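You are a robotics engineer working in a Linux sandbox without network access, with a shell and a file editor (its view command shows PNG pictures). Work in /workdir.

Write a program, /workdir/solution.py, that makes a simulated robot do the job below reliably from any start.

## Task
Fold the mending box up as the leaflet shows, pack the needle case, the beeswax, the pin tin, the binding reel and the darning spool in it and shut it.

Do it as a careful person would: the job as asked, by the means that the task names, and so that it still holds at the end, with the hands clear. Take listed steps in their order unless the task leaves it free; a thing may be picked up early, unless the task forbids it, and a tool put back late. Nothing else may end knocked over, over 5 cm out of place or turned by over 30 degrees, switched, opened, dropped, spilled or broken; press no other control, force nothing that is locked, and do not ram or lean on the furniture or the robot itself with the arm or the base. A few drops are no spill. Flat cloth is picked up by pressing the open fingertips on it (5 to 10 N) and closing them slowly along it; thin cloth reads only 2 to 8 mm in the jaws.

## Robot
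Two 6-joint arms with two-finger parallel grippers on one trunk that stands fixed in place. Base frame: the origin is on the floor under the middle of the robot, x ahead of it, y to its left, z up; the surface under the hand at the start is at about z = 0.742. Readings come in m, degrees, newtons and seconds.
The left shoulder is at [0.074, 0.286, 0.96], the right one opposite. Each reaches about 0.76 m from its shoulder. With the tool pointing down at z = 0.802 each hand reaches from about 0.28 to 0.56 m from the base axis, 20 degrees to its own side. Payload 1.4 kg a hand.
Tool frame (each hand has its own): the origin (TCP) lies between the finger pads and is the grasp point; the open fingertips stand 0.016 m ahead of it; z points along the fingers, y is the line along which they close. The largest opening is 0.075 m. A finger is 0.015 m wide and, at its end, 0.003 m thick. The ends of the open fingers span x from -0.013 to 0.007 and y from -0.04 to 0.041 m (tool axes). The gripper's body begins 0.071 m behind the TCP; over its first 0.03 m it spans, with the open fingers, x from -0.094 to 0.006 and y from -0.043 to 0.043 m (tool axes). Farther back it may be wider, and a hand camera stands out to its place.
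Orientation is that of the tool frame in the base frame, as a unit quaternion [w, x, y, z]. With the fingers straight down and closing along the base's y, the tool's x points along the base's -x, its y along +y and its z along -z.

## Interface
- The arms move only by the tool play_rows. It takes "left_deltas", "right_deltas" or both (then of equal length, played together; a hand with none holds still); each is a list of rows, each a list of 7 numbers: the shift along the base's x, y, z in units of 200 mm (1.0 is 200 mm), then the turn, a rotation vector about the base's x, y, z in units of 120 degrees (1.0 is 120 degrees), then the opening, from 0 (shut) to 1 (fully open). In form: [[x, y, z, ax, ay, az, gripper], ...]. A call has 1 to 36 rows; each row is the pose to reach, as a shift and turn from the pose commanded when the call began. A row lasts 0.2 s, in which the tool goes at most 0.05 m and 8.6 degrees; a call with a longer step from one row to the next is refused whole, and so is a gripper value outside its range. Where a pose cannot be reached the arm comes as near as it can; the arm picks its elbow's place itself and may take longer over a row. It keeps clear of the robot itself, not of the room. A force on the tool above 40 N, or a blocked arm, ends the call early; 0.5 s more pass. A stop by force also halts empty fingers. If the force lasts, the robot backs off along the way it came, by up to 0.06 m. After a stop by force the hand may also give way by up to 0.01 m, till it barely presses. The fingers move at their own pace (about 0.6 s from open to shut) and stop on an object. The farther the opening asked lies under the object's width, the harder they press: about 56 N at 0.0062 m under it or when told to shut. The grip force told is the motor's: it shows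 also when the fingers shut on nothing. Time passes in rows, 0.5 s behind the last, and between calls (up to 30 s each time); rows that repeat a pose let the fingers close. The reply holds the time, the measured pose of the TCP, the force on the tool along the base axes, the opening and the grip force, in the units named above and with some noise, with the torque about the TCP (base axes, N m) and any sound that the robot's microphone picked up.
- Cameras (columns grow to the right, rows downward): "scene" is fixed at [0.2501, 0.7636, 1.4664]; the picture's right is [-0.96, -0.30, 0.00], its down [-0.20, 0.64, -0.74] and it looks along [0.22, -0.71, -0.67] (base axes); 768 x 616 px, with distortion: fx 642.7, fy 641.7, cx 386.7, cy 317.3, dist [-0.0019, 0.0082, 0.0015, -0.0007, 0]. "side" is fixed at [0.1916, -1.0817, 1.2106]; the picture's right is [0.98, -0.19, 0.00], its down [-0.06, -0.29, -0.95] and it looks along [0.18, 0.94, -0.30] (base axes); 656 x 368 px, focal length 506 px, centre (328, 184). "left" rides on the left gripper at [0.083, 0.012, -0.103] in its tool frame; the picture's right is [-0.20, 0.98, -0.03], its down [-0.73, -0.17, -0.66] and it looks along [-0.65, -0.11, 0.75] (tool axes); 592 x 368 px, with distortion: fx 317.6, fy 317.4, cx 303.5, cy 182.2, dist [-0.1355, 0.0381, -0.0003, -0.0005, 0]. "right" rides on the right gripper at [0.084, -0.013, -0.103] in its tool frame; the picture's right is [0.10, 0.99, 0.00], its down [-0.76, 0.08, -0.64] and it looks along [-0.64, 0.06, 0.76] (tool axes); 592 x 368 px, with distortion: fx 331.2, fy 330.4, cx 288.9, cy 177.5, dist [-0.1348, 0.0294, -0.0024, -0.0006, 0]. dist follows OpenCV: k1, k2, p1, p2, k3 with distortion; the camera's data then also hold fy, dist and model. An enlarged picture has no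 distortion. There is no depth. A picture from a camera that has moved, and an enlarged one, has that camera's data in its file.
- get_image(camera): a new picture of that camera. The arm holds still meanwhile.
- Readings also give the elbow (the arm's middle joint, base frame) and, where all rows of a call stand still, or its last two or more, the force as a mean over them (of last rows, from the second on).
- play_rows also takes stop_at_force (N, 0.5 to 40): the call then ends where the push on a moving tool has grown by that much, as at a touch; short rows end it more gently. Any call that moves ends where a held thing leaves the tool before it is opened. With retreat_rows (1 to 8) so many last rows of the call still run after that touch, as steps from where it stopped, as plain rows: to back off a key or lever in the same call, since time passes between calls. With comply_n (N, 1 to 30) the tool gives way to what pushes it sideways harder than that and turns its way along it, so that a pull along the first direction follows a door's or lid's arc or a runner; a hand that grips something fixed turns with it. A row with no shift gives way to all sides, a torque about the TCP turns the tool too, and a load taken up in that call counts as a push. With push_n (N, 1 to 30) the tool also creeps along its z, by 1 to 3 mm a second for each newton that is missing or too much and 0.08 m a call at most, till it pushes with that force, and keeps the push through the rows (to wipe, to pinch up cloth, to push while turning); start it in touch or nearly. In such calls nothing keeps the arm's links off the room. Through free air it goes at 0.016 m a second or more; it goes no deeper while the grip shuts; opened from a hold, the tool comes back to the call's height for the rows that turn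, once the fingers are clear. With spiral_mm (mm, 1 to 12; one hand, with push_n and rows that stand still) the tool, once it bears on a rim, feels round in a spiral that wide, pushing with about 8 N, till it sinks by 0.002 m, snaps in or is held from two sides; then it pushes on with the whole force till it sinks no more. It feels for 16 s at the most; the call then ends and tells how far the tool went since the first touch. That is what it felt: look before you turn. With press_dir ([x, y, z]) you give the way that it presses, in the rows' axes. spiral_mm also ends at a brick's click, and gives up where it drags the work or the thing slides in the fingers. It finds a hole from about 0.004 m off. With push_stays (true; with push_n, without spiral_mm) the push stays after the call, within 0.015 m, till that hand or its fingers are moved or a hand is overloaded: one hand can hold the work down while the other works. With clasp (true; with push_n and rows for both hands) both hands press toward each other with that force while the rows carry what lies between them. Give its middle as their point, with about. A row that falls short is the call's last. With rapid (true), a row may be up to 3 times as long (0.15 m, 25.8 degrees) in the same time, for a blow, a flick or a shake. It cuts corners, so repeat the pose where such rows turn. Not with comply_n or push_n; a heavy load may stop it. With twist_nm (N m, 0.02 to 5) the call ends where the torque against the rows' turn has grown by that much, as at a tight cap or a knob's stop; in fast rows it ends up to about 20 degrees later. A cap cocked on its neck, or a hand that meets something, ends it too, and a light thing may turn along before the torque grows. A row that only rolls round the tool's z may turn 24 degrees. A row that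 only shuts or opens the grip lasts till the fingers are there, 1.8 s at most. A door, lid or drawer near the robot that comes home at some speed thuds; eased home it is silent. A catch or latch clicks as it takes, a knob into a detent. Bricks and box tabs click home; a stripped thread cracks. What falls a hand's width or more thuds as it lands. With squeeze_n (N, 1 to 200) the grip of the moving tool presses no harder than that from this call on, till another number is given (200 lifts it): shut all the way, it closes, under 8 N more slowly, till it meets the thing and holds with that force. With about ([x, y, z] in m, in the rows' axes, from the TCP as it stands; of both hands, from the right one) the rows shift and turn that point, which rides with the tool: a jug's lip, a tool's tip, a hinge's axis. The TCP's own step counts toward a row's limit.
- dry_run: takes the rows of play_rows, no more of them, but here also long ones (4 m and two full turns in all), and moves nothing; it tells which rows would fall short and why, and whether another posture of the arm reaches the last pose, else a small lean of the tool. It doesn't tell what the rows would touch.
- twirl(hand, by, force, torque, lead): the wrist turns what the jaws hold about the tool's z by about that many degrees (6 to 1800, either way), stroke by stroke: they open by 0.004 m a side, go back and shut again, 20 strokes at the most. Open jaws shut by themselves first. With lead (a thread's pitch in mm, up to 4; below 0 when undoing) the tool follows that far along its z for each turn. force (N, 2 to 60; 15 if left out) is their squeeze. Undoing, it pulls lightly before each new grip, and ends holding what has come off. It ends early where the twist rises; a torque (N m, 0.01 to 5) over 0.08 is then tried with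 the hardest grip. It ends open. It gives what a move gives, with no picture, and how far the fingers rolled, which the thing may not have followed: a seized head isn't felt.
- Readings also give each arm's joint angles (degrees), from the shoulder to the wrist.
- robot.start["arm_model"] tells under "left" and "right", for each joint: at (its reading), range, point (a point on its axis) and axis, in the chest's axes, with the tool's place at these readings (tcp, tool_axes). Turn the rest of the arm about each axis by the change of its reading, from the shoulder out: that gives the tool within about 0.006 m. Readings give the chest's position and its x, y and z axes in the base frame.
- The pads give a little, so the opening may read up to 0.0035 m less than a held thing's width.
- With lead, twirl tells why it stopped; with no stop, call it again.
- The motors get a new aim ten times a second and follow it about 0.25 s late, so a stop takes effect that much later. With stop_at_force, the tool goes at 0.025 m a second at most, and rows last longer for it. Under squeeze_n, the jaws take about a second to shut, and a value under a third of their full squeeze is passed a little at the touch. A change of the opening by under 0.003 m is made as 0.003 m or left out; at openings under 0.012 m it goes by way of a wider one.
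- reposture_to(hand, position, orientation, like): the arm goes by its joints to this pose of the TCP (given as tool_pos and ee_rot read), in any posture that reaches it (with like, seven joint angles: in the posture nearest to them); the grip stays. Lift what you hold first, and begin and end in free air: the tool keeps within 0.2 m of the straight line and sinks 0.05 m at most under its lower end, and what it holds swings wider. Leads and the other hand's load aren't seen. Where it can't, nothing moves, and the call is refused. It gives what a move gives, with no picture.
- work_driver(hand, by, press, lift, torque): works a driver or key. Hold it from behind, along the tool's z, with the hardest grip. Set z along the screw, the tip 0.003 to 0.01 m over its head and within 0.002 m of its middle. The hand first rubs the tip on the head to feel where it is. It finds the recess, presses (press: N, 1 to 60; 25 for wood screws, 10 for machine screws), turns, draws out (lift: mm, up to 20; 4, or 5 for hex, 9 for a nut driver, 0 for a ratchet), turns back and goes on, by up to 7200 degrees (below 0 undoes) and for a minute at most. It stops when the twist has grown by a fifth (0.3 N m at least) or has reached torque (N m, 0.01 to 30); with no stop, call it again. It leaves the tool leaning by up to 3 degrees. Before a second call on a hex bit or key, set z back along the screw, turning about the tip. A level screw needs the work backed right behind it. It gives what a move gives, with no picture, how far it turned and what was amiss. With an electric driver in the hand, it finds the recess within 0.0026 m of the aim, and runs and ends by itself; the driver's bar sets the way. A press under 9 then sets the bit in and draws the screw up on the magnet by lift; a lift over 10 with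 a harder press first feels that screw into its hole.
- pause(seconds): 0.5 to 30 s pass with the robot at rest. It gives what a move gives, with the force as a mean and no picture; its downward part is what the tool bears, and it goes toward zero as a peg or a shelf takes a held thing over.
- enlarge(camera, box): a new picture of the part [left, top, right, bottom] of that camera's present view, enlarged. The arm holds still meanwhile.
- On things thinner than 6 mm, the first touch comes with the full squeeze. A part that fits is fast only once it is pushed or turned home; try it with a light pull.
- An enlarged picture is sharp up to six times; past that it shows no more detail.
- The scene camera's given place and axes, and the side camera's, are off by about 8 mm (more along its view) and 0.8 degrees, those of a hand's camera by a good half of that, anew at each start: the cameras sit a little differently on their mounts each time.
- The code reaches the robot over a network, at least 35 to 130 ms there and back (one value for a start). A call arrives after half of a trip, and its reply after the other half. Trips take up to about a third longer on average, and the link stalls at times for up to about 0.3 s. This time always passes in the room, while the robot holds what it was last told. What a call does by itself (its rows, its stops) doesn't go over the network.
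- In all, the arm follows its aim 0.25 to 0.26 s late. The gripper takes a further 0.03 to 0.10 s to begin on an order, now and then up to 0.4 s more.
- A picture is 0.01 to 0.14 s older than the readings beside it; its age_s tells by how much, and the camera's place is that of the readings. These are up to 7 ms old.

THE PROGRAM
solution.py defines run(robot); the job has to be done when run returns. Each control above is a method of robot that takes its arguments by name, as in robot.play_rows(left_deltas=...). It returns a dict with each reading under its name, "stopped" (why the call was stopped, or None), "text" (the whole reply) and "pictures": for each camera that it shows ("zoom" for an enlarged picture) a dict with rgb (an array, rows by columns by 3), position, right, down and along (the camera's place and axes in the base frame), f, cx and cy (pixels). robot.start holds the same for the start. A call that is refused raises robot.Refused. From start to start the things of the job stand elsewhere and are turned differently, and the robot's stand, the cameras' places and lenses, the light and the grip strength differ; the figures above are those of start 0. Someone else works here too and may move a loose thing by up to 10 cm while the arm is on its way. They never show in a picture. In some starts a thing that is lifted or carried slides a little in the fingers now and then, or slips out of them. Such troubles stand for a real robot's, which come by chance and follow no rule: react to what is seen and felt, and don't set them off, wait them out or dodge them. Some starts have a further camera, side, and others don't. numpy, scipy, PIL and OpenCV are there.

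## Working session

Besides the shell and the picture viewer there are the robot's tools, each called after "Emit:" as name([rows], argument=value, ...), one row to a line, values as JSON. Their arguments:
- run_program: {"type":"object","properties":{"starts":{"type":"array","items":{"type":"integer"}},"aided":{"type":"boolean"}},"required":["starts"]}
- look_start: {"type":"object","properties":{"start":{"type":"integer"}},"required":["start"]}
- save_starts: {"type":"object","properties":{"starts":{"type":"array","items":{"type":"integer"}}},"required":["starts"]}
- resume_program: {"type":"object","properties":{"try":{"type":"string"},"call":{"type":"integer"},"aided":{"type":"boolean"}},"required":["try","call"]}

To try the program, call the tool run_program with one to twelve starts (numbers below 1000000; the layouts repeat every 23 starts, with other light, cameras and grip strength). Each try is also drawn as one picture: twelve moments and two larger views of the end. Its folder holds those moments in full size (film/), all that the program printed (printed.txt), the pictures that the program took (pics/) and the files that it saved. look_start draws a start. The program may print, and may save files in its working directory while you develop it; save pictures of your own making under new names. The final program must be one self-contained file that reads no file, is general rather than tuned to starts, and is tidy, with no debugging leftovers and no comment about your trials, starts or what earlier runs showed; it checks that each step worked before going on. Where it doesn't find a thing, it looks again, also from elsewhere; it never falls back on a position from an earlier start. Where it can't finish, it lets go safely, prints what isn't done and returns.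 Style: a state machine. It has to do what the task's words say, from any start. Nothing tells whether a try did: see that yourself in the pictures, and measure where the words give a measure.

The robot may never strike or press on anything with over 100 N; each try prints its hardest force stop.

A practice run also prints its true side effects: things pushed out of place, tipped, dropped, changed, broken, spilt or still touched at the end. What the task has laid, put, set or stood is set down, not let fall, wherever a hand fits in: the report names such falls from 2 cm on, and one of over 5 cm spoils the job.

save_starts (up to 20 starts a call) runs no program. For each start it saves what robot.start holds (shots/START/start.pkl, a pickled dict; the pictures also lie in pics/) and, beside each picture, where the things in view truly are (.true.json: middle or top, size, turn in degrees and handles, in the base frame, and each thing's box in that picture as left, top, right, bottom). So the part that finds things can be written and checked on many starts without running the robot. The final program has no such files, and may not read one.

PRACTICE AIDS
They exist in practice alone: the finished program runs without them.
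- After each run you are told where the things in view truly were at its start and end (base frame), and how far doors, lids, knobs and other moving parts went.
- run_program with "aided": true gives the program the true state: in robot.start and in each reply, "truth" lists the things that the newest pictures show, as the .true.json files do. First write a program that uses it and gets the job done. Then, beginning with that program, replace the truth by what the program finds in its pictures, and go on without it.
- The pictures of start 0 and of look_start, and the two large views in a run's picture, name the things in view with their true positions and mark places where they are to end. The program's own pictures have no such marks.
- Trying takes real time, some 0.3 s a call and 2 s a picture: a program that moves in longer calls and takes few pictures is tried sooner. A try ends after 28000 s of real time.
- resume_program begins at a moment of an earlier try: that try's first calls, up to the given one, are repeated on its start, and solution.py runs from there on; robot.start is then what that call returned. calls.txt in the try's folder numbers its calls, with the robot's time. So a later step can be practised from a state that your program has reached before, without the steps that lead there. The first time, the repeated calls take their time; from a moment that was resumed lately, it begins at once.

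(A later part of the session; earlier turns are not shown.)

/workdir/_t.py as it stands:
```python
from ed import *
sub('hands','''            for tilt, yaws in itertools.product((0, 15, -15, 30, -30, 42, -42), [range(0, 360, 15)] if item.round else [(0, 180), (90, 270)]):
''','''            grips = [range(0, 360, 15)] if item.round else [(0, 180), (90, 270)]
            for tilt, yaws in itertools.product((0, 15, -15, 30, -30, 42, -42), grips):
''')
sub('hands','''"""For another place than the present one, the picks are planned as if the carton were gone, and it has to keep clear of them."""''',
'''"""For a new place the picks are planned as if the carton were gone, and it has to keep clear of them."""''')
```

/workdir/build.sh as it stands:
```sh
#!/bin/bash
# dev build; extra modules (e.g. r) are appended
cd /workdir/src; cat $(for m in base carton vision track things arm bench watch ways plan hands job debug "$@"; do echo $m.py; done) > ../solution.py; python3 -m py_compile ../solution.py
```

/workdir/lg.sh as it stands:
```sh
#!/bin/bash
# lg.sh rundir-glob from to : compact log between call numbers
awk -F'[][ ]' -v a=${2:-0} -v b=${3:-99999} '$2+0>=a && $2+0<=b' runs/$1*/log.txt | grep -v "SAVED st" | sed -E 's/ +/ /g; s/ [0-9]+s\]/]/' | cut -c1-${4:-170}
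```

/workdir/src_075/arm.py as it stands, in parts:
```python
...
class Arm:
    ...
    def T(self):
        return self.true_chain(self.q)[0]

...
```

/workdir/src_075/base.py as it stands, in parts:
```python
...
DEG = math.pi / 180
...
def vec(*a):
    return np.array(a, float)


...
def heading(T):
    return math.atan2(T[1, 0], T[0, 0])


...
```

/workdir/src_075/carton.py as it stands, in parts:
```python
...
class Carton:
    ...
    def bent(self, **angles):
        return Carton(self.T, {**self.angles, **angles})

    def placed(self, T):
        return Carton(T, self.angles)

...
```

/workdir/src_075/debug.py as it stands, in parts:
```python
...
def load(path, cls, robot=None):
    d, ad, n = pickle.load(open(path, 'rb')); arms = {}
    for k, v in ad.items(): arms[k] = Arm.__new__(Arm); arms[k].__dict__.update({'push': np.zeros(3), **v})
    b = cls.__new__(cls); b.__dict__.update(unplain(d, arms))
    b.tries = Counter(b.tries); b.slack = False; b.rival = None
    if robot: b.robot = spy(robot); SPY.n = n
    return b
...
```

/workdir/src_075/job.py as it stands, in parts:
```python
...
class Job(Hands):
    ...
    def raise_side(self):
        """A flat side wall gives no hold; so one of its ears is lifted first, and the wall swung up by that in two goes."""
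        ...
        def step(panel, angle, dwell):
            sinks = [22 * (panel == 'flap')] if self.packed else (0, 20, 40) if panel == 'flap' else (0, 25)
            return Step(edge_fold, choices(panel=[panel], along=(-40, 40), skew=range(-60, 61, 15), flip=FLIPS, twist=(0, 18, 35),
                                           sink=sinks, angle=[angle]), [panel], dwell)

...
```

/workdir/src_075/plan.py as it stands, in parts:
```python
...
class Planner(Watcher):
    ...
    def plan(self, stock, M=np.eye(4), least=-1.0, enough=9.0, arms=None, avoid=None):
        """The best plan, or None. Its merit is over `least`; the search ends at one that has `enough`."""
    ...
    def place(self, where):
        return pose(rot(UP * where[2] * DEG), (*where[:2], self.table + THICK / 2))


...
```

View /tmp/m.png

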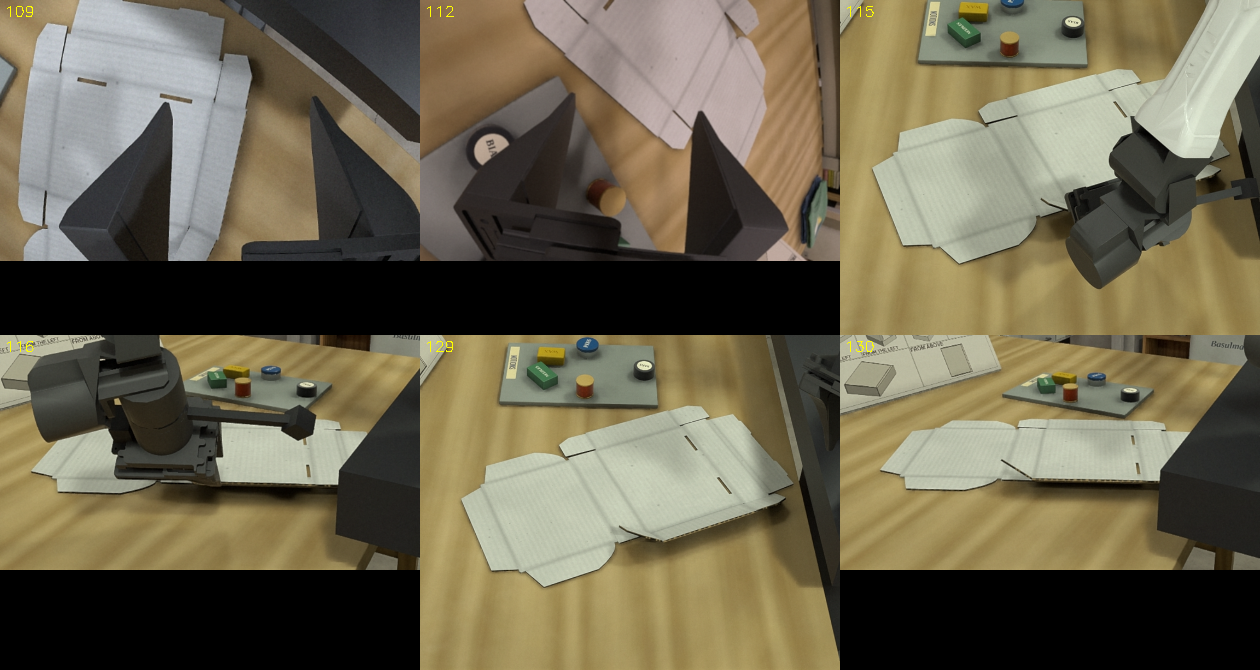

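```bash
cd /workdir && ls runs/071_start309/ck*; cat mock.py | head -70; cat py.sh; ./lg.sh 071_start309 0 260 170 | head -40
```

```text
runs/071_start309/ck_clear_hands.pkl
runs/071_start309/ck_fold_the.pkl
runs/071_start309/ck_fold_wings.pkl
runs/071_start309/ck_lock_front.pkl
runs/071_start309/ck_pack_items.pkl
runs/071_start309/ck_raise_back.pkl
runs/071_start309/ck_raise_front.pkl
runs/071_start309/ck_raise_side.pkl
runs/071_start309/ck_shut_lid.pkl
runs/071_start309/ck_square_side.pkl
runs/071_start309/ck_stuck910.pkl
# kinematic mock robot; exec'd after dev
class Mock:
    Refused = Exception
    def __init__(s, start):
        s.start = start; s.state = {k: v for k, v in start.items() if k != 'pictures'}; s.state.update(stopped=None, text=''); s.rows = 0; s.bench = None
        s.cmd = {}
        for side in ('left', 'right'):
            w, x, y, z = start[side + '_ee_rot']; s.cmd[side] = pose(Rot.from_quat([x, y, z, w]).as_matrix(), start[side + '_tool_pos'])
    def adopt(s, b):
        s.bench = b
        for a in b.arms: s.cmd[a.side] = a.command.copy(); s.show(a.side, a.reading)
    def show(s, side, T):
        x, y, z, w = Rot.from_matrix(T[:3, :3]).as_quat(); s.state[side + '_ee_rot'] = [w, x, y, z]; s.state[side + '_tool_pos'] = T[:3, 3].tolist()
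    def play_rows(s, **kw):
        s.sq = kw.get('squeeze_n', s.__dict__.get('sq'))
        for side in ('left', 'right'):
            rows = kw.get(side + '_deltas')
            if rows:
                assert 1 <= len(rows) <= 36 and np.isfinite(rows).all()
                r = np.array(rows[-1]); T = s.cmd[side]
                s.cmd[side] = T = pose(rot(r[3:6] * 120 * DEG) @ T[:3, :3], T[:3, 3] + r[:3] * 0.2)
                if s.bench: a = getattr(s.bench, side); T = a.chain(a.goal)[0]
                s.show(side, T); s.state[side + '_grip_width'] = max(r[6] * OPEN, {14: 0.03, 6: 0.037}.get(s.__dict__.get('sq'), 0.0085)); n = len(rows)
        s.state['clock'] += 0.2 * n + 0.6
        return dict(s.state)
    def pause(s, seconds): s.state['clock'] += seconds; return dict(s.state)
    def get_image(s, camera): return dict(s.state, pictures=s.start['pictures'])
    def enlarge(s, camera, box): return dict(s.state, pictures={'zoom': s.start['pictures'][camera]})
#!/bin/bash
cd /workdir; cat > /workdir/_t.py; python3 /workdir/_t.py "$@"
[3] blank scene 396 1.0
[5] register scene 401 1.0
[7] register side 434 1.0
[32] cal left 11 [0.77 0.7 0.5 0.52 0.56 0.73 0.36 0.77 0.43 0.51 0.39] [ 0.99 0.14 0.84 -1.72 1.46 1.89 0.06 -0.62] [ 4.53 -11.41 2.88] [ 0.02 -0.16 -0.17] [-1.16 1.58 0
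[56] cal right 11 [0.48 0.77 0.66 0.57 0.73 0.71 0.34 0.28 0.39 0.56 0.42] [-1.03 0.72 -0.11 -5.4 -0.29 -2.39 -0.01 -0.22] [ -0.93 -12.26 7.27] [0.42 0.63 0.35] [-0.68 -5
[69] items 5
[69] SAVED raise_side
[72] == ear_lift left ear=rearL flip=1 misses=0 0.86
[76] glance 640 0.99 ERR 0.6mm 0.0 
[84] . lift err [-1.55 0.11 0.28] F 3.5 w 30.1 rearL=66/68
[91] survey (0.321 0.223 -84) rearL=30 825 0.98 ERR 0.3mm 0.0 
[91] == side_fold left ear=rearL twist=36 skew=-5 flip=-1 angle=85 backward=0 0.52
[95] glance 611 0.95 ERR 0.1mm 0.0 
[103] . grip err [ 7.32 -4.14 13.92] F 0.0 w 2.4 sideL=22/0
[105] . bend err [ 5.26 -10.51 9.9 ] F 0.0 w 2.8 rearL=56/30 sideL=69/85
[111] survey (0.353 0.196 -68) sideL=32 rearL=31 729 0.99 ERR 0.5mm 0.4 
[114] == ear_lift left ear=rearR flip=-1 misses=0 0.72
[118] glance 713 0.98 ERR 0.2mm 0.4 
[126] . lift err [-0.67 3.23 -2.21] F 3.5 w 30.1 rearR=62/68
[133] survey (0.353 0.197 -68) rearR=28 731 0.98 ERR 0.1mm 0.4 
[133] place [ 0.38 0.24 -82.6 ] 0.65 3.15 0.08
[133] == carrying left panel=sideL along=40 angle=50 skew=0 flip=-1 0.88
[137] glance 683 0.99 ERR 0.4mm 0.4 
[143] . grip err [5.13 0.16 4.29] F 0.0 w 2.1 sideL=47/32
[149] survey (0.382 0.235 -82) 761 0.98 ERR 1.0mm 0.1 
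[149] == side_fold left ear=rearL twist=12 skew=-20 flip=-1 angle=152 backward=12 0.81
[153] glance 612 0.96 ERR 0.7mm 0.1 
[160] . grip err [2.03 0.65 5.64] F 0.0 w 2.1 sideL=41/32
[162] . bend err [ 1.08 8.85 16.99] F 0.0 w 2.8 earL=-10/0 rearL=-15/-12 sideL=143/152
[169] survey (0.383 0.236 -82) sideL=87 rearL=2 900 0.94 ERR 1.1mm 0.0 
[169] place [ 0.38 0.32 -112.21] 0.62 5.66 0.09
[169] == carrying left panel=sideL along=-40 angle=0 skew=0 flip=-1 1.0
[173] glance 900 0.91 ERR 1.5mm 0.0 
[180] . grip err [ 0.25 -0.72 -2.28] F 0.0 w 2.1 
[186] survey (0.380 0.317 -112) 888 0.93 ERR 0.6mm 0.1 
[186] == side_fold left ear=rearR twist=36 skew=-5 flip=1 angle=85 backward=0 0.8
[190] glance 999 0.93 ERR 0.3mm 0.1 
[198] . grip err [-5.39 -1.48 13.29] F 0.0 w 2.8 rearR=33/28 sideR=24/1
[200] . bend err [-5.58 -7.98 11.62] F 0.0 w 2.4 rearR=57/28 sideR=70/85
[206] survey (0.424 0.330 -129) sideR=33 rearR=29 889 0.95 ERR 1.1mm 0.1 
```

```bash
cd /workdir && cat > src/s.py <<'EOF'

def run(robot):
    b = Job(robot)
    states = b.states
    b.states = lambda: [s._replace(tries=3) if s.task == 'raise the side walls' else s for s in states()]
    b.run()
EOF
./build.sh s; grep -n "class Ground" -A75 src/things.py | head -120
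```

```text
32:class Ground:
33-    """Maps of the distance to the table's edge, to the board and to whatever else stands about."""
34-
35-    def __init__(self, blank=None, shots=()):
36-        self.hull = self.foreign = self.edge = self.taken = self.board = self.tall = np.ones(CELLS.shape[:2])
37-        if shots:
38-            self.map(blank, shots)
39-
40-    def map(self, blank, shots):
41-        """The table is what has the tint that is seen beside the flat blank."""
42-        P = np.dstack([CELLS, np.full(CELLS.shape[:2], blank.T[2, 3])])
43-        off = panel_gaps(blank.stack, np.dstack([P, 0 * P[..., 0]])).min(-1)
44-        views = []
45-        for shot in shots:
46-            steep = (shot.T[2, 3] - P[..., 2]) / np.linalg.norm(shot.T[:3, 3] - P, axis=2)
47-            shown = shot.shows(P.reshape(-1, 3), shot.T).reshape(off.shape) & (steep > 0.25)
48-            L = np.log((sample(shot.colour, shot.project(P)) + 5) / (shot.white + 5))
49-            tint, beside = L @ (1 + 0.6j, -1.2j, -1 + 0.6j), shown & (off > 0.015) & (off < 0.05)
50-            if beside.sum() > 300:
51-                usual = np.array_split(np.sort(tint[beside]), 5)[3].mean()
52-                tint /= usual
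53-                views.append((shown * steep ** 3, (tint.real - np.abs(tint.imag)) * (tint.real < 2.2), abs(usual)))
54-        weights, likeness, depths = map(np.array, zip(*views))
55-        weights[depths < 0.6 * np.median(depths)] = 0
56-        seen, (alike, same) = weights.any(0), [(weights * np.where(likeness > least, 1, -1)).sum(0) > 0 for least in (0.45, 0.62)]
57-        bare = ndimage.binary_propagation(off < 0.012, mask=ndimage.binary_opening(alike | (off < 0.012), iterations=3))
58-        top = cv2.fillConvexPoly(np.zeros(off.shape, np.uint8), cv2.convexHull(cv2.findNonZero(bare.astype(np.uint8))), 1) > 0
59-        self.hull, self.foreign = distances(~top), np.select([off < 0.012, same, seen], [0, -2, 1], 0.1) * top
60-        taken = ndimage.binary_opening(seen & ~bare & ((self.hull > 0.015) | (CELLS[..., 0] > 0.55)) & (CELLS[..., 0] > 0.22), iterations=3)
61-        self.taken = distances(ndimage.binary_propagation(distances(taken) < -0.03, mask=taken))
62-
63-    def mark_board(self, items):
64-        """What the items stand on is the board, which is low and lies on the table."""
65-        far = cdist(CELLS.reshape(-1, 2), [(9, 9)] + [item.T[:2, 3] for item in items]).min(1).reshape(self.taken.shape)
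66-        board = ndimage.binary_propagation(far < 0.035, mask=(self.taken < 0) & (self.hull > 0.015) & (far < 0.2))
67-        ahead = near_edge(np.where(board, -2, self.foreign))
68-        self.edge, self.board = np.minimum(self.hull, ahead), distances(board)
69-        self.tall = distances((self.taken < 0) & ~board & (ahead > 0.015))
70-
71-
72-# A mark is a part known by its colour: its width and its two ends as parts of the size, its hues and its least saturation.
73-Mark = namedtuple('Mark', 'width low high hues saturation')
74-Kind = namedtuple('Kind', 'size round marks proof', defaults=[0])  # proof: the least share of the item that has its last mark's colour
75-LABEL, BLACK = Mark(0.72, 1, 1, None, None), Mark(1, 0, 1, None, None)
76-KINDS = {'needle case': Kind((50, 30, 18), False, [Mark(0.91, 0.05, 0.95, (98, 182), 0.22)]),
77-         'beeswax': Kind((45, 28.5, 20.5), False, [Mark(0.94, 0.05, 0.95, (26, 58), 0.42)]),
78-         'pin tin': Kind((38, 38, 21), True, [Mark(0.98, 0.65, 1, (187, 243), 0.32)]),
79-         'binding reel': Kind((38, 38, 20), True, [LABEL, BLACK], 0.4),
80-         'darning spool': Kind((30, 30, 30), True, [Mark(0.98, 0, 1, (-26, 46), 0.22), Mark(0.93, 0.1, 0.9, (-26, 16), 0.3)], 0.05)}
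81-TIPS = (0, 2, 1, 3)
82-COMPASS = level_axes(np.arange(16) * math.pi / 8)[0][:, :2]
83-
84-
85-class Item:
86-    """A thing to pack: the pose of the middle of its foot, its size in m as it lies, and by how many quarter turns it has tipped over."""
87-
88-    def __init__(self, name, T, scale=1.0, tipped=0):
89-        self.name, self.T, self.scale, self.tipped = name, T, scale, tipped
90-        self.upright = vec(*KINDS[name].size) * MM * scale
91-        self.size, self.round = self.upright[[0, 1 + tipped % 2, 2 - tipped % 2]], KINDS[name].round and tipped % 2 == 0
92-        self.body = T @ pose(rot(vec(tipped * 90 * DEG, 0, 0)), UP * self.size[2] / 2)
93-
94-    def placed(self, T):
95-        return Item(self.name, T, self.scale, self.tipped)
96-
97-    def prism(self, ring, heights):
98-        return apply(self.body, np.vstack([np.c_[ring, np.full(len(ring), z - self.upright[2] / 2)] for z in heights]))
99-
100-    def ring(self):
101-        return COMPASS if KINDS[self.name].round else COMPASS / np.abs(COMPASS).max(1, keepdims=True)
102-
103-    @cached_property
104-    def balls(self):
105-        P = self.prism(self.ring() * (self.upright[:2] / 2 - 4 * MM), np.linspace(4 * MM, self.upright[2] - 4 * MM, 3))
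106-        return np.c_[P, np.full(len(P), 5 * MM)]
107-
```

Emit:
run_program(starts=[332], aided=true)

```text
start 332: the program crashed; ended at 8 s after 8 calls; force stops 0; side effects: none; picture: runs/078_start332/film.png
truly, at the start (base frame, m): mending box middle [0.317, 0.232, 0.734], turned -84.0 degrees; needle case middle [0.552, -0.022, 0.751], turned -51.0 degrees; mending box inside top [0.319, 0.232, 0.736], turned -84.0 degrees; beeswax middle [0.541, -0.077, 0.752], turned -2.0 degrees; pin tin middle [0.478, -0.106, 0.752], turned -105.0 degrees; binding reel middle [0.379, -0.046, 0.751], turned -17.0 degrees; darning spool middle [0.479, 0.012, 0.757], turned -45.0 degrees; mending box back wall middle [0.415, 0.243, 0.734], turned to -0.0 degrees (shut 90.0, open 0.0); mending box right side middle [0.33, 0.12, 0.734], turned to 0.0 degrees (shut 90.0, open 0.0); mending box front wall middle [0.219, 0.221, 0.734], turned to -0.0 degrees (shut 90.0, open 0.0); mending box right back ear middle [0.426, 0.131, 0.734], turned to 0.0 degrees (shut 90.0, open 0.0); mending box left side middle [0.304, 0.345, 0.734], turned to 0.0 degrees (shut 90.0, open 0.0); mending box wall top middle [0.195, 0.218, 0.734], turned to -0.0 degrees (shut 90.0, open 0.0); mending box right front ear middle [0.23, 0.109, 0.734], turned to -0.0 degrees (shut 90.0, open 0.0); mending box left back ear middle [0.402, 0.355, 0.734], turned to 0.0 degrees (shut 90.0, open 0.0); mending box inner wall middle [0.17, 0.216, 0.734], turned to -0.0 degrees (shut 90.0, open 0.0)
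truly, at the end (base frame, m): mending box middle [0.317, 0.232, 0.734], turned -84.0 degrees; needle case middle [0.552, -0.022, 0.751], turned -51.0 degrees; mending box inside top [0.319, 0.232, 0.736], turned -84.0 degrees; beeswax middle [0.541, -0.077, 0.752], turned -2.0 degrees; pin tin middle [0.478, -0.106, 0.752], turned -105.0 degrees; binding reel middle [0.379, -0.046, 0.751], turned -17.0 degrees; darning spool middle [0.479, 0.012, 0.757], turned -45.0 degrees; mending box left front ear middle [0.205, 0.333, 0.734], turned to -0.0 degrees (shut 90.0, open 0.0); mending box left side middle [0.304, 0.345, 0.734], turned to 0.0 degrees (shut 90.0, open 0.0); mending box front wall middle [0.219, 0.221, 0.734], turned to -0.0 degrees (shut 90.0, open 0.0); mending box wall top middle [0.195, 0.218, 0.734], turned to -0.0 degrees (shut 90.0, open 0.0); mending box left back ear middle [0.402, 0.355, 0.734], turned to 0.0 degrees (shut 90.0, open 0.0); mending box inner wall middle [0.17, 0.216, 0.734], turned to -0.0 degrees (shut 90.0, open 0.0); mending box back wall middle [0.415, 0.243, 0.734], turned to -0.0 degrees (shut 90.0, open 0.0); mending box left lid wing middle [0.498, 0.356, 0.734], turned to 0.0 degrees (shut 90.0, open 0.0); mending box right front ear middle [0.23, 0.109, 0.734], turned to -0.0 degrees (shut 90.0, open 0.0)
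truly, parts that move: mending box back wall turns from 90 (shut) to 0 (open) degrees: -0 at the start, -0 to -0 on the way, -0 at the end; mending box right side turns from 90 (shut) to 0 (open) degrees: 0 at the start, 0 to 0 on the way, 0 at the end; mending box front wall turns from 90 (shut) to 0 (open) degrees: -0 at the start, -0 to -0 on the way, -0 at the end; mending box right back ear turns from 90 (shut) to 0 (open) degrees: 0 at the start, 0 to 0 on the way, 0 at the end; mending box left side turns from 90 (shut) to 0 (open) degrees: 0 at the start, 0 to 0 on the way, 0 at the end; mending box wall top turns from 90 (shut) to 0 (open) degrees: -0 at the start, -0 to -0 on the way, -0 at the end; mending box right front ear turns from 90 (shut) to 0 (open) degrees: -0 at the start, -0 to -0 on the way, -0 at the end; mending box left back ear turns from 90 (shut) to 0 (open) degrees: 0 at the start, 0 to 0 on the way, 0 at the end
Traceback (most recent call last):
  File "solution.py", line 2341, in run
    state.action()
    ~~~~~~~~~~~~^^
  File "solution.py", line 2399, in prepare
    self.map_ground([self.fixed_shot(min(self.fixed))])
    ~~~~~~~~~~~~~~~^^^^^^^^^^^^^^^^^^^^^^^^^^^^^^^^^^^^
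  File "solution.py", line 1345, in map_ground
    self.spot_items(KINDS, shots)
    ~~~~~~~~~~~~~~~^^^^^^^^^^^^^^
  File "solution.py", line 1362, in spot_items
    item = check_item(self, name, item, shots)  #D
  File "solution.py", line 2593, in check_item
    t = SPY.truth.get(name)
        ^^^^^^^^^
AttributeError: 'NoneType' object has no attribute 'truth'

During handling of the above exception, another exception occurred:

Traceback (most recent call last):
  File "solution.py", line 2617, in run
    b.run()
    ~~~~~^^
  File "solution.py", line 2344, in run
    log('STUCK', state.task, trouble if isinstance(trouble, Stuck) else __import__('traceback').format_exc()); save(self, 'stuck%d' % SPY.n)  #D
                                                                                                                                      ^^^^^
AttributeError: 'NoneType' object has no attribute 'n'
```

```bash
cd /workdir && sed -i 's/b = Job(robot)/b = Job(spy(robot))/' src/s.py && ./build.sh s; sed -n '1,31p' src/things.py; grep -n "def map_ground" -A42 src/watch.py
```

```text
# ---------------------------------------------------------------------------------------------
# The table and the things on it
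# ---------------------------------------------------------------------------------------------

CELL, CORNER = 5 * MM, vec(0, -0.6)
CELLS = np.moveaxis(np.mgrid[:200, :290], 0, -1) * CELL + CORNER
BOARD, TALL = 9 * MM, 0.35


def distances(cells):
    """How far each cell is from the marked ones; below 0 among them."""
    return (ndimage.distance_transform_edt(~cells) - ndimage.distance_transform_edt(cells)) * CELL if cells.any() else np.ones(cells.shape)


def lookup(field, P):
    i, j = np.moveaxis(np.clip(np.round((P[..., :2] - CORNER) / CELL), 0, np.subtract(field.shape, 1)).astype(int), -1, 0)
    return field[i, j]


def near_edge(foreign):
    """How far each cell lies beyond the straight line that leaves most of what is foreign to the table on the robot's side."""
    cuts = []
    for normal in level_axes(np.arange(-60, 61) * DEG)[0]:
        ahead = CELLS @ normal[:2]
        sums = np.cumsum(np.bincount(((ahead - ahead.min()) / CELL).astype(int).ravel(), foreign.ravel()))
        cuts.append((sums.max(), ahead - ahead.min() - (sums.argmax() + 1) * CELL))
    return max(cuts, key=lambda cut: cut[0])[1]


162:    def map_ground(self, shots):
163-        self.ground = Ground(self.box, shots)
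164-        self.spot_items(KINDS, shots)
165-        self.ground.mark_board(self.items.values())
166-
167-    def level(self, point):
168-        """The height of whatever an item at this point would stand on; None where there can be none."""
169-        if self.contains(point):
170-            return self.table + THICK
171-        if lookup(self.ground.hull, point) > 0 and min(np.linalg.norm((point - arm.base)[:2]) for arm in self.arms) < 0.75:
172-            return self.table + BOARD * (lookup(self.ground.taken, point) < 0.008)
173-
174-    def spot_items(self, names, shots, tips=()):
175-        """Look for these items in the shots, lying as before or tipped by `tips`; returns the names of those that are not there."""
176-        missing = []
177-        for name in names:
178-            known = [self.items[name]] if name in self.items else self.items.values()
179-            near = np.mean([item.T[:3, 3] for item in known], 0) if known else None
180-            item = find_item(name, shots, self.table, self.level, near, [self.items[name].tipped if name in self.items else 0, *tips])
181-            item = check_item(self, name, item, shots)  #D
182-            if item:
183-                self.items[name] = item
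184-            else:
185-                missing.append(name)
186-        self.mind()
187-        return missing
188-
189-    def seek_items(self, names):
190-        """Look for these items, on any face, from one place after another; returns the names of those that stay unseen."""
191-        self.park(*self.arms)
192-        last = np.array([item.T[:3, 3] for name, item in self.items.items() if name in names or len(self.items) < len(KINDS)]
193-                        or [vec(0.45, 0, self.table)])
194-        names = self.spot_items(names, self.views_of(last, 0.11), TIPS)
195-        for point, distance, bearing in ((None, 0.22, None), (None, 0.3, math.pi), (self.box.at(0, 0), 0.28, None),
196-                                         (vec(0.4, 0, self.table), 0.4, None)):
197-            for name in list(names)[:None if point is None else 1]:
198-                if name in names:
199-                    there = self.items[name].T[:3, 3] if name in self.items else last.mean(0)
200-                    names = self.spot_items(names, self.view_from(there if point is None else point, distance, bearing), TIPS)
201-        for x, y in itertools.product((0.3, 0.5), (0.1, -0.15, 0.35)):
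202-            if names:
203-                self.park(*self.arms)
204-                names = self.spot_items(names, self.views_of(vec(x, y, self.table)[None], 0.15), TIPS)
```

Emit:
run_program(starts=[332], aided=true)

```text
start 332: the program crashed; ended at 158 s after 69 calls; force stops 0; side effects: none; picture: runs/079_start332/film.png
truly, at the start (base frame, m): mending box middle [0.317, 0.232, 0.734], turned -84.0 degrees; needle case middle [0.552, -0.022, 0.751], turned -51.0 degrees; mending box inside top [0.319, 0.232, 0.736], turned -84.0 degrees; beeswax middle [0.541, -0.077, 0.752], turned -2.0 degrees; pin tin middle [0.478, -0.106, 0.752], turned -105.0 degrees; binding reel middle [0.379, -0.046, 0.751], turned -17.0 degrees; darning spool middle [0.479, 0.012, 0.757], turned -45.0 degrees; mending box back wall middle [0.415, 0.243, 0.734], turned to -0.0 degrees (shut 90.0, open 0.0); mending box right side middle [0.33, 0.12, 0.734], turned to 0.0 degrees (shut 90.0, open 0.0); mending box front wall middle [0.219, 0.221, 0.734], turned to -0.0 degrees (shut 90.0, open 0.0); mending box right back ear middle [0.426, 0.131, 0.734], turned to 0.0 degrees (shut 90.0, open 0.0); mending box left side middle [0.304, 0.345, 0.734], turned to 0.0 degrees (shut 90.0, open 0.0); mending box wall top middle [0.195, 0.218, 0.734], turned to -0.0 degrees (shut 90.0, open 0.0); mending box right front ear middle [0.23, 0.109, 0.734], turned to -0.0 degrees (shut 90.0, open 0.0); mending box left back ear middle [0.402, 0.355, 0.734], turned to 0.0 degrees (shut 90.0, open 0.0); mending box inner wall middle [0.17, 0.216, 0.734], turned to -0.0 degrees (shut 90.0, open 0.0)
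truly, at the end (base frame, m): mending box middle [0.317, 0.232, 0.734], turned -84.0 degrees; needle case middle [0.552, -0.022, 0.751], turned -51.0 degrees; mending box inside top [0.319, 0.232, 0.736], turned -84.0 degrees; beeswax middle [0.541, -0.077, 0.752], turned -2.0 degrees; pin tin middle [0.478, -0.106, 0.752], turned -105.0 degrees; binding reel middle [0.379, -0.046, 0.751], turned -17.0 degrees; darning spool middle [0.479, 0.012, 0.757], turned -45.0 degrees; mending box left front ear middle [0.205, 0.333, 0.734], turned to -0.0 degrees (shut 90.0, open 0.0); mending box left side middle [0.304, 0.345, 0.734], turned to 0.0 degrees (shut 90.0, open 0.0); mending box front wall middle [0.219, 0.221, 0.734], turned to -0.0 degrees (shut 90.0, open 0.0); mending box wall top middle [0.195, 0.218, 0.734], turned to -0.0 degrees (shut 90.0, open 0.0); mending box left back ear middle [0.402, 0.355, 0.734], turned to 0.0 degrees (shut 90.0, open 0.0); mending box inner wall middle [0.17, 0.216, 0.734], turned to -0.0 degrees (shut 90.0, open 0.0); mending box back wall middle [0.415, 0.243, 0.734], turned to -0.0 degrees (shut 90.0, open 0.0); mending box left lid wing middle [0.498, 0.356, 0.734], turned to 0.0 degrees (shut 90.0, open 0.0); mending box right front ear middle [0.23, 0.109, 0.734], turned to -0.0 degrees (shut 90.0, open 0.0)
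truly, parts that move: mending box back wall turns from 90 (shut) to 0 (open) degrees: -0 at the start, -0 to -0 on the way, -0 at the end; mending box right side turns from 90 (shut) to 0 (open) degrees: 0 at the start, 0 to 0 on the way, 0 at the end; mending box front wall turns from 90 (shut) to 0 (open) degrees: -0 at the start, -0 to -0 on the way, -0 at the end; mending box right back ear turns from 90 (shut) to 0 (open) degrees: 0 at the start, 0 to 0 on the way, 0 at the end; mending box left side turns from 90 (shut) to 0 (open) degrees: 0 at the start, 0 to 0 on the way, 0 at the end; mending box wall top turns from 90 (shut) to 0 (open) degrees: -0 at the start, -0 to -0 on the way, -0 at the end; mending box right front ear turns from 90 (shut) to 0 (open) degrees: -0 at the start, -0 to -0 on the way, -0 at the end; mending box left back ear turns from 90 (shut) to 0 (open) degrees: 0 at the start, 0 to 0 on the way, 0 at the end
Traceback (most recent call last):
  File "solution.py", line 2617, in run
    b.run()
    ~~~~~^^
  File "solution.py", line 2338, in run
    if self.ready and not self.tries[state.task]: save(self, state.task.split()[0] + '_' + state.task.split()[2])  #D
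                                                  ~~~~^^^^^^^^^^^^^^^^^^^^^^^^^^^^^^^^^^^^^^^^^^^^^^^^^^^^^^^^^^^
  File "solution.py", line 2564, in save
    pickle.dump((d, {a.side: a.__dict__ for a in b.arms}, SPY.n), open('ck_%s.pkl' % name, 'wb')); log('SAVED', name)
    ~~~~~~~~~~~^^^^^^^^^^^^^^^^^^^^^^^^^^^^^^^^^^^^^^^^^^^^^^^^^^^^^^^^^^^^^^^^^^^^^^^^^^^^^^^^^^
AttributeError: Can't get local object 'run.<locals>.<lambda>'
```

```bash
cd /workdir && cat > src/s.py <<'EOF'

class Short(Job):
    def states(self): return [s._replace(tries=3) if s.task == 'raise the side walls' else s for s in Job.states(self)]
def run(robot):
    Short(spy(robot)).run()
EOF
./build.sh s; python3 - <<'EOF'
import cv2,numpy as np
I=[cv2.resize(cv2.imread('/workdir/runs/%s/ground.png'%r),None,fx=2.2,fy=2.2) for r in ('079_start332','071_start309')]
cv2.imwrite('/tmp/m.png',np.hstack(I))
EOF
```

```text
(no output)
```

View /tmp/m.png

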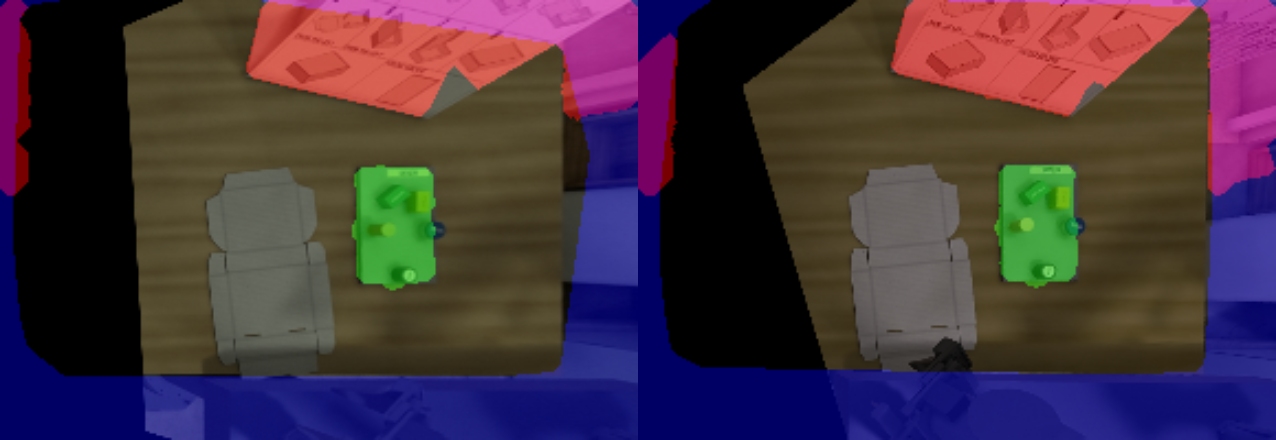

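```bash
cd /workdir && sed -n '72,161p' src/watch.py; ./py.sh <<'EOF'
from dev import *
b=load('runs/071_start309/ck_raise_side.pkl',Job)
class Done(Exception): pass
def perform(plan): raise Done(plan.step.script.__name__, plan.arm.side, {k:v for k,v in plan.option.items() if k!='route'}, [np.round([*T[:2,3],heading(T)/DEG],3) for T in plan.option.get('route',[])], plan.merit)
b.perform=perform
b0=b.box
for ang in (dict(sideL=31,rearL=30),dict(sideL=23,rearL=30),dict(sideL=31,rearL=0),dict(sideL=23,rearL=10),dict(sideL=31,rearL=80),dict(sideL=10,rearL=60)):
  for sb in (0,3):
    b.box=b0.placed(b.place(vec(.352,.193,-65))).bent(**ang); b.setbacks=sb; t=time.time()
    try: b.raise_side()
    except Exception as e: print(ang,sb,'%.1fs'%(time.time()-t),repr(e)[:260])
EOF
```

```text
    def telling_postures(self, arm, count):
        """Postures whose pictures of the blank together tell most about the arm's errors."""
        lens, nudges, offers = Shot(self.lenses[arm.side]), np.diag(ERROR_SPREAD) * 0.01, []
        lens.dark[:] = 0
        back = inv(self.box.T)
        tries = self.random.uniform(vec(-35, 0, 40, -15, 50, -110), vec(85, 80, 140, 82, 130, 110), (60000, 6)) * DEG
        others = self.other(arm).balls(self.other(arm).goal, OPEN)
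        for q, T in zip(tries, arm.chain(tries)[0]):
            x, y, z = apply(back, T[:3, 3])
            short = np.linalg.norm((T[:3, 3] - arm.base)[:2]) - np.linalg.norm((self.box.T[:3, 3] - arm.base)[:2])
            if not 0.075 < z < 0.2 or T[2, 2] > -0.6 or math.hypot(x, y) > 0.27 or short > 0.09:
                continue
            lens.balls = arm.balls(q, OPEN)
            index, flat, U, n, _ = lens.edges(self.box, arm.camera(q))
            if len(U) < 130 or min(self.room(arm, lens.balls), ball_gap(lens.balls, others)) < 0.03:
                continue
            P, tip = self.box.carry(index, flat), apply(arm.true_chain(q)[0], TIP)
            J = np.nan_to_num([((lens.project(P, arm.camera(q, arm.errors + d)) - U) * n).sum(1) * 100 for d in nudges])
            K = np.array([apply(arm.true_chain(q, arm.errors + d)[0], TIP) - tip for d in nudges])
            offers.append((q, J @ J.T / 30, K @ K.T))
            if len(offers) == 120:
                break
        if len(offers) < count:
            raise Stuck('the %s camera gets no good view of the box' % arm.side)
        known, weight, chosen = np.eye(len(nudges)), sum(o[2] for o in offers), []
        for _ in range(count):
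            q, gain, _ = offers.pop(int(np.argmin([np.trace(np.linalg.solve(known + o[1], weight)) for o in offers])))
            known = known + gain
            chosen.append(q)
        return sorted(chosen, key=lambda q: q[5])

    def sight(self, arm, q):
        """Go to a posture and find the blank's edges in the hand camera's picture."""
        self.travel(arm, q, OPEN)
        shot = self.hand_shot(arm)
        shot.slack = np.repeat((3 * DEG, 15 * MM), 3)
        shot.T = shot.swing_onto(self.box, 8)
        found, = fit(self.box, [shot], radii=(12, 8, 5, 3, 2)).found
        count, part = share([found])
        if count > 60 and part > 0.75:
            return arm.q.copy(), shot, self.box, {key: value[found['good']][::2] for key, value in found.items()}

    def calibrate(self, arm):
        """Find the errors of an arm's readings and of its camera's mount, with the blank as the target. Gives the shots."""
        def misses(x, sightings):
            return [shot.misses(box, arm.camera(q, ERROR_USUAL + x * ERROR_SPREAD), found) for q, shot, box, found in sightings]

        def solve(sightings):
            x = least_squares(lambda x: np.r_[np.concatenate(misses(x, sightings)) / 3, x], np.zeros(len(ERROR_USUAL))).x
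            return x, np.array([np.sqrt((r ** 2).mean()) for r in misses(x, sightings)])

        sightings = []
        for count in (11, 8, 8):
            for q in self.telling_postures(arm, count):
                seen = self.sight(arm, q)
                if seen is None or solve(sightings + [seen])[1].max() > 1.5:
                    self.refind_blank()
                    seen = self.sight(arm, q)
                if seen:
                    x, rms = solve(sightings + [seen])
                    if rms.max() < 2:
                        sightings.append(seen)
                        arm.errors = ERROR_USUAL + x * ERROR_SPREAD
            self.park(arm)
            if (self.refind_blank() or 0) > 2 * MM:
                sightings, arm.errors = [], ERROR_USUAL.copy()
            if len(sightings) >= 9:
                log('cal', arm.side, len(sightings), rms, arm.errors[:8] / DEG, arm.errors[8:11] / MM, arm.errors[11:14] / DEG, arm.errors[14:17] / MM)  #D
                self.white[arm.side] = np.median([shot.card_colour(box) for _, shot, box, _ in sightings], 0)
                for q, shot, box, _ in sightings:
                    shot.T, shot.white = arm.camera(q), shot.card_colour(box)
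                return [shot for _, shot, _, _ in sightings]
        raise Stuck('the %s arm could not be calibrated' % arm.side)

    def view_from(self, point, distance, bearing=None):
        """A list with a hand camera's shot of the point, or an empty one where neither hand can see it."""
        for arm in sorted(self.arms,
                          key=lambda arm: np.linalg.norm(arm.base - point - (0 if bearing is None else 0.2 * level_axes(bearing)[0]))):
            self.park(self.other(arm))
            q = self.vantage(arm, point, distance, bearing)
            if q is not None:
                self.travel(arm, q, OPEN)
                return [self.hand_shot(arm)]
        return []

    def views_of(self, points, margin):
        around = points[:, None] + margin * np.vstack([np.eye(3), -np.eye(3)[:2]])
        return [self.fixed_shot(camera, around.reshape(-1, 3)) for camera in self.fixed]

{'sideL': 31, 'rearL': 30} 0 0.3s Done('ear_lift', 'left', {'ear': 'rearR', 'flip': -1, 'misses': 0}, [], np.float64(0.7282541411014254))
{'sideL': 31, 'rearL': 30} 3 0.3s Done('ear_lift', 'left', {'ear': 'rearR', 'flip': -1, 'misses': 0}, [], np.float64(0.5974683209437032))
{'sideL': 23, 'rearL': 30} 0 0.3s Done('side_fold', 'left', {'ear': 'rearL', 'twist': 0, 'skew': 10, 'flip': -1, 'angle': 85, 'backward': 0}, [], np.float64(1.0))
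{'sideL': 23, 'rearL': 30} 3 0.3s Done('side_fold', 'left', {'ear': 'rearL', 'twist': 12, 'skew': 10, 'flip': -1, 'angle': 85, 'backward': 0}, [], np.float64(0.8746473066311062))
{'sideL': 31, 'rearL': 0} 0 0.3s Done('ear_lift', 'left', {'ear': 'rearR', 'flip': -1, 'misses': 0}, [], np.float64(0.7282541411014254))
{'sideL': 31, 'rearL': 0} 3 0.3s Done('ear_lift', 'left', {'ear': 'rearR', 'flip': -1, 'misses': 0}, [], np.float64(0.5974683209437032))
{'sideL': 23, 'rearL': 10} 0 0.2s Done('ear_lift', 'left', {'ear': 'rearL', 'flip': 1, 'misses': 0}, [], np.float64(0.9235713214748124))
{'sideL': 23, 'rearL': 10} 3 0.2s Done('ear_lift', 'left', {'ear': 'rearR', 'flip': -1, 'misses': 0}, [], np.float64(0.5974683209437032))
{'sideL': 31, 'rearL': 80} 0 0.1s Done('ear_lift', 'left', {'ear': 'rearR', 'flip': -1, 'misses': 0}, [], np.float64(0.7282541411014254))
{'sideL': 31, 'rearL': 80} 3 0.2s Done('ear_lift', 'left', {'ear': 'rearR', 'flip': -1, 'misses': 0}, [], np.float64(0.5974683209437032))
{'sideL': 10, 'rearL': 60} 0 0.1s Done('ear_lift', 'left', {'ear': 'rearR', 'flip': -1, 'misses': 0}, [], np.float64(0.7282541411014254))
{'sideL': 10, 'rearL': 60} 3 0.2s Done('ear_lift', 'left', {'ear': 'rearR', 'flip': -1, 'misses': 0}, [], np.float64(0.5974683209437032))
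```

Emit:
run_program(starts=[332], aided=true)

```text
start 332: the program ran to its end; ended at 263 s after 132 calls; force stops 0; side effects: none; picture: runs/080_start332/film.png
truly, at the start (base frame, m): mending box middle [0.317, 0.232, 0.734], turned -84.0 degrees; needle case middle [0.552, -0.022, 0.751], turned -51.0 degrees; mending box inside top [0.319, 0.232, 0.736], turned -84.0 degrees; beeswax middle [0.541, -0.077, 0.752], turned -2.0 degrees; pin tin middle [0.478, -0.106, 0.752], turned -105.0 degrees; binding reel middle [0.379, -0.046, 0.751], turned -17.0 degrees; darning spool middle [0.479, 0.012, 0.757], turned -45.0 degrees; mending box back wall middle [0.415, 0.243, 0.734], turned to -0.0 degrees (shut 90.0, open 0.0); mending box right side middle [0.33, 0.12, 0.734], turned to 0.0 degrees (shut 90.0, open 0.0); mending box front wall middle [0.219, 0.221, 0.734], turned to -0.0 degrees (shut 90.0, open 0.0); mending box right back ear middle [0.426, 0.131, 0.734], turned to 0.0 degrees (shut 90.0, open 0.0); mending box left side middle [0.304, 0.345, 0.734], turned to 0.0 degrees (shut 90.0, open 0.0); mending box wall top middle [0.195, 0.218, 0.734], turned to -0.0 degrees (shut 90.0, open 0.0); mending box right front ear middle [0.23, 0.109, 0.734], turned to -0.0 degrees (shut 90.0, open 0.0); mending box left back ear middle [0.402, 0.355, 0.734], turned to 0.0 degrees (shut 90.0, open 0.0); mending box inner wall middle [0.17, 0.216, 0.734], turned to -0.0 degrees (shut 90.0, open 0.0)
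truly, at the end (base frame, m): mending box middle [0.351, 0.203, 0.734], turned -67.0 degrees; needle case middle [0.552, -0.022, 0.751], turned -51.0 degrees; mending box inside top [0.352, 0.204, 0.736], turned -67.0 degrees; beeswax middle [0.541, -0.077, 0.752], turned -2.0 degrees; pin tin middle [0.478, -0.106, 0.752], turned -105.0 degrees; binding reel middle [0.379, -0.046, 0.751], turned -17.0 degrees; darning spool middle [0.479, 0.012, 0.757], turned -45.0 degrees; mending box left side middle [0.307, 0.304, 0.746], turned to 31.7 degrees (shut 90.0, open 0.0); mending box left front ear middle [0.215, 0.264, 0.745], turned to -0.0 degrees (shut 90.0, open 0.0); mending box left back ear middle [0.396, 0.336, 0.756], turned to 29.8 degrees (shut 90.0, open 0.0); mending box front wall middle [0.261, 0.164, 0.734], turned to 0.0 degrees (shut 90.0, open 0.0); mending box wall top middle [0.238, 0.154, 0.734], turned to -0.0 degrees (shut 90.0, open 0.0); mending box inner wall middle [0.215, 0.145, 0.734], turned to 0.0 degrees (shut 90.0, open 0.0); mending box left lid wing middle [0.488, 0.375, 0.734], turned to 0.0 degrees (shut 90.0, open 0.0); mending box back wall middle [0.441, 0.242, 0.734], turned to -0.0 degrees (shut 90.0, open 0.0)
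truly, parts that move: mending box back wall turns from 90 (shut) to 0 (open) degrees: -0 at the start, -0 to -0 on the way, -0 at the end; mending box right side turns from 90 (shut) to 0 (open) degrees: 0 at the start, 0 to 0.5 on the way, 0.5 at the end; mending box front wall turns from 90 (shut) to 0 (open) degrees: -0 at the start, -0 to -0 on the way, 0 at the end; mending box right back ear turns from 90 (shut) to 0 (open) degrees: 0 at the start, 0 to 58.2 on the way, 26.2 at the end; mending box left side turns from 90 (shut) to 0 (open) degrees: 0 at the start, 0 to 67 on the way, 31.7 at the end; mending box wall top turns from 90 (shut) to 0 (open) degrees: -0 at the start, -0 to -0 on the way, -0 at the end; mending box right front ear turns from 90 (shut) to 0 (open) degrees: -0 at the start, -0 to -0 on the way, 0 at the end; mending box left back ear turns from 90 (shut) to 0 (open) degrees: 0 at the start, 0 to 64.1 on the way, 29.8 at the end
Not done: raise the side walls, fold in the ears, raise the front wall, square the side walls, lock the front wall, press the tabs home, raise the back wall, fold the wings and the flap, pack the items, shut the lid.
```

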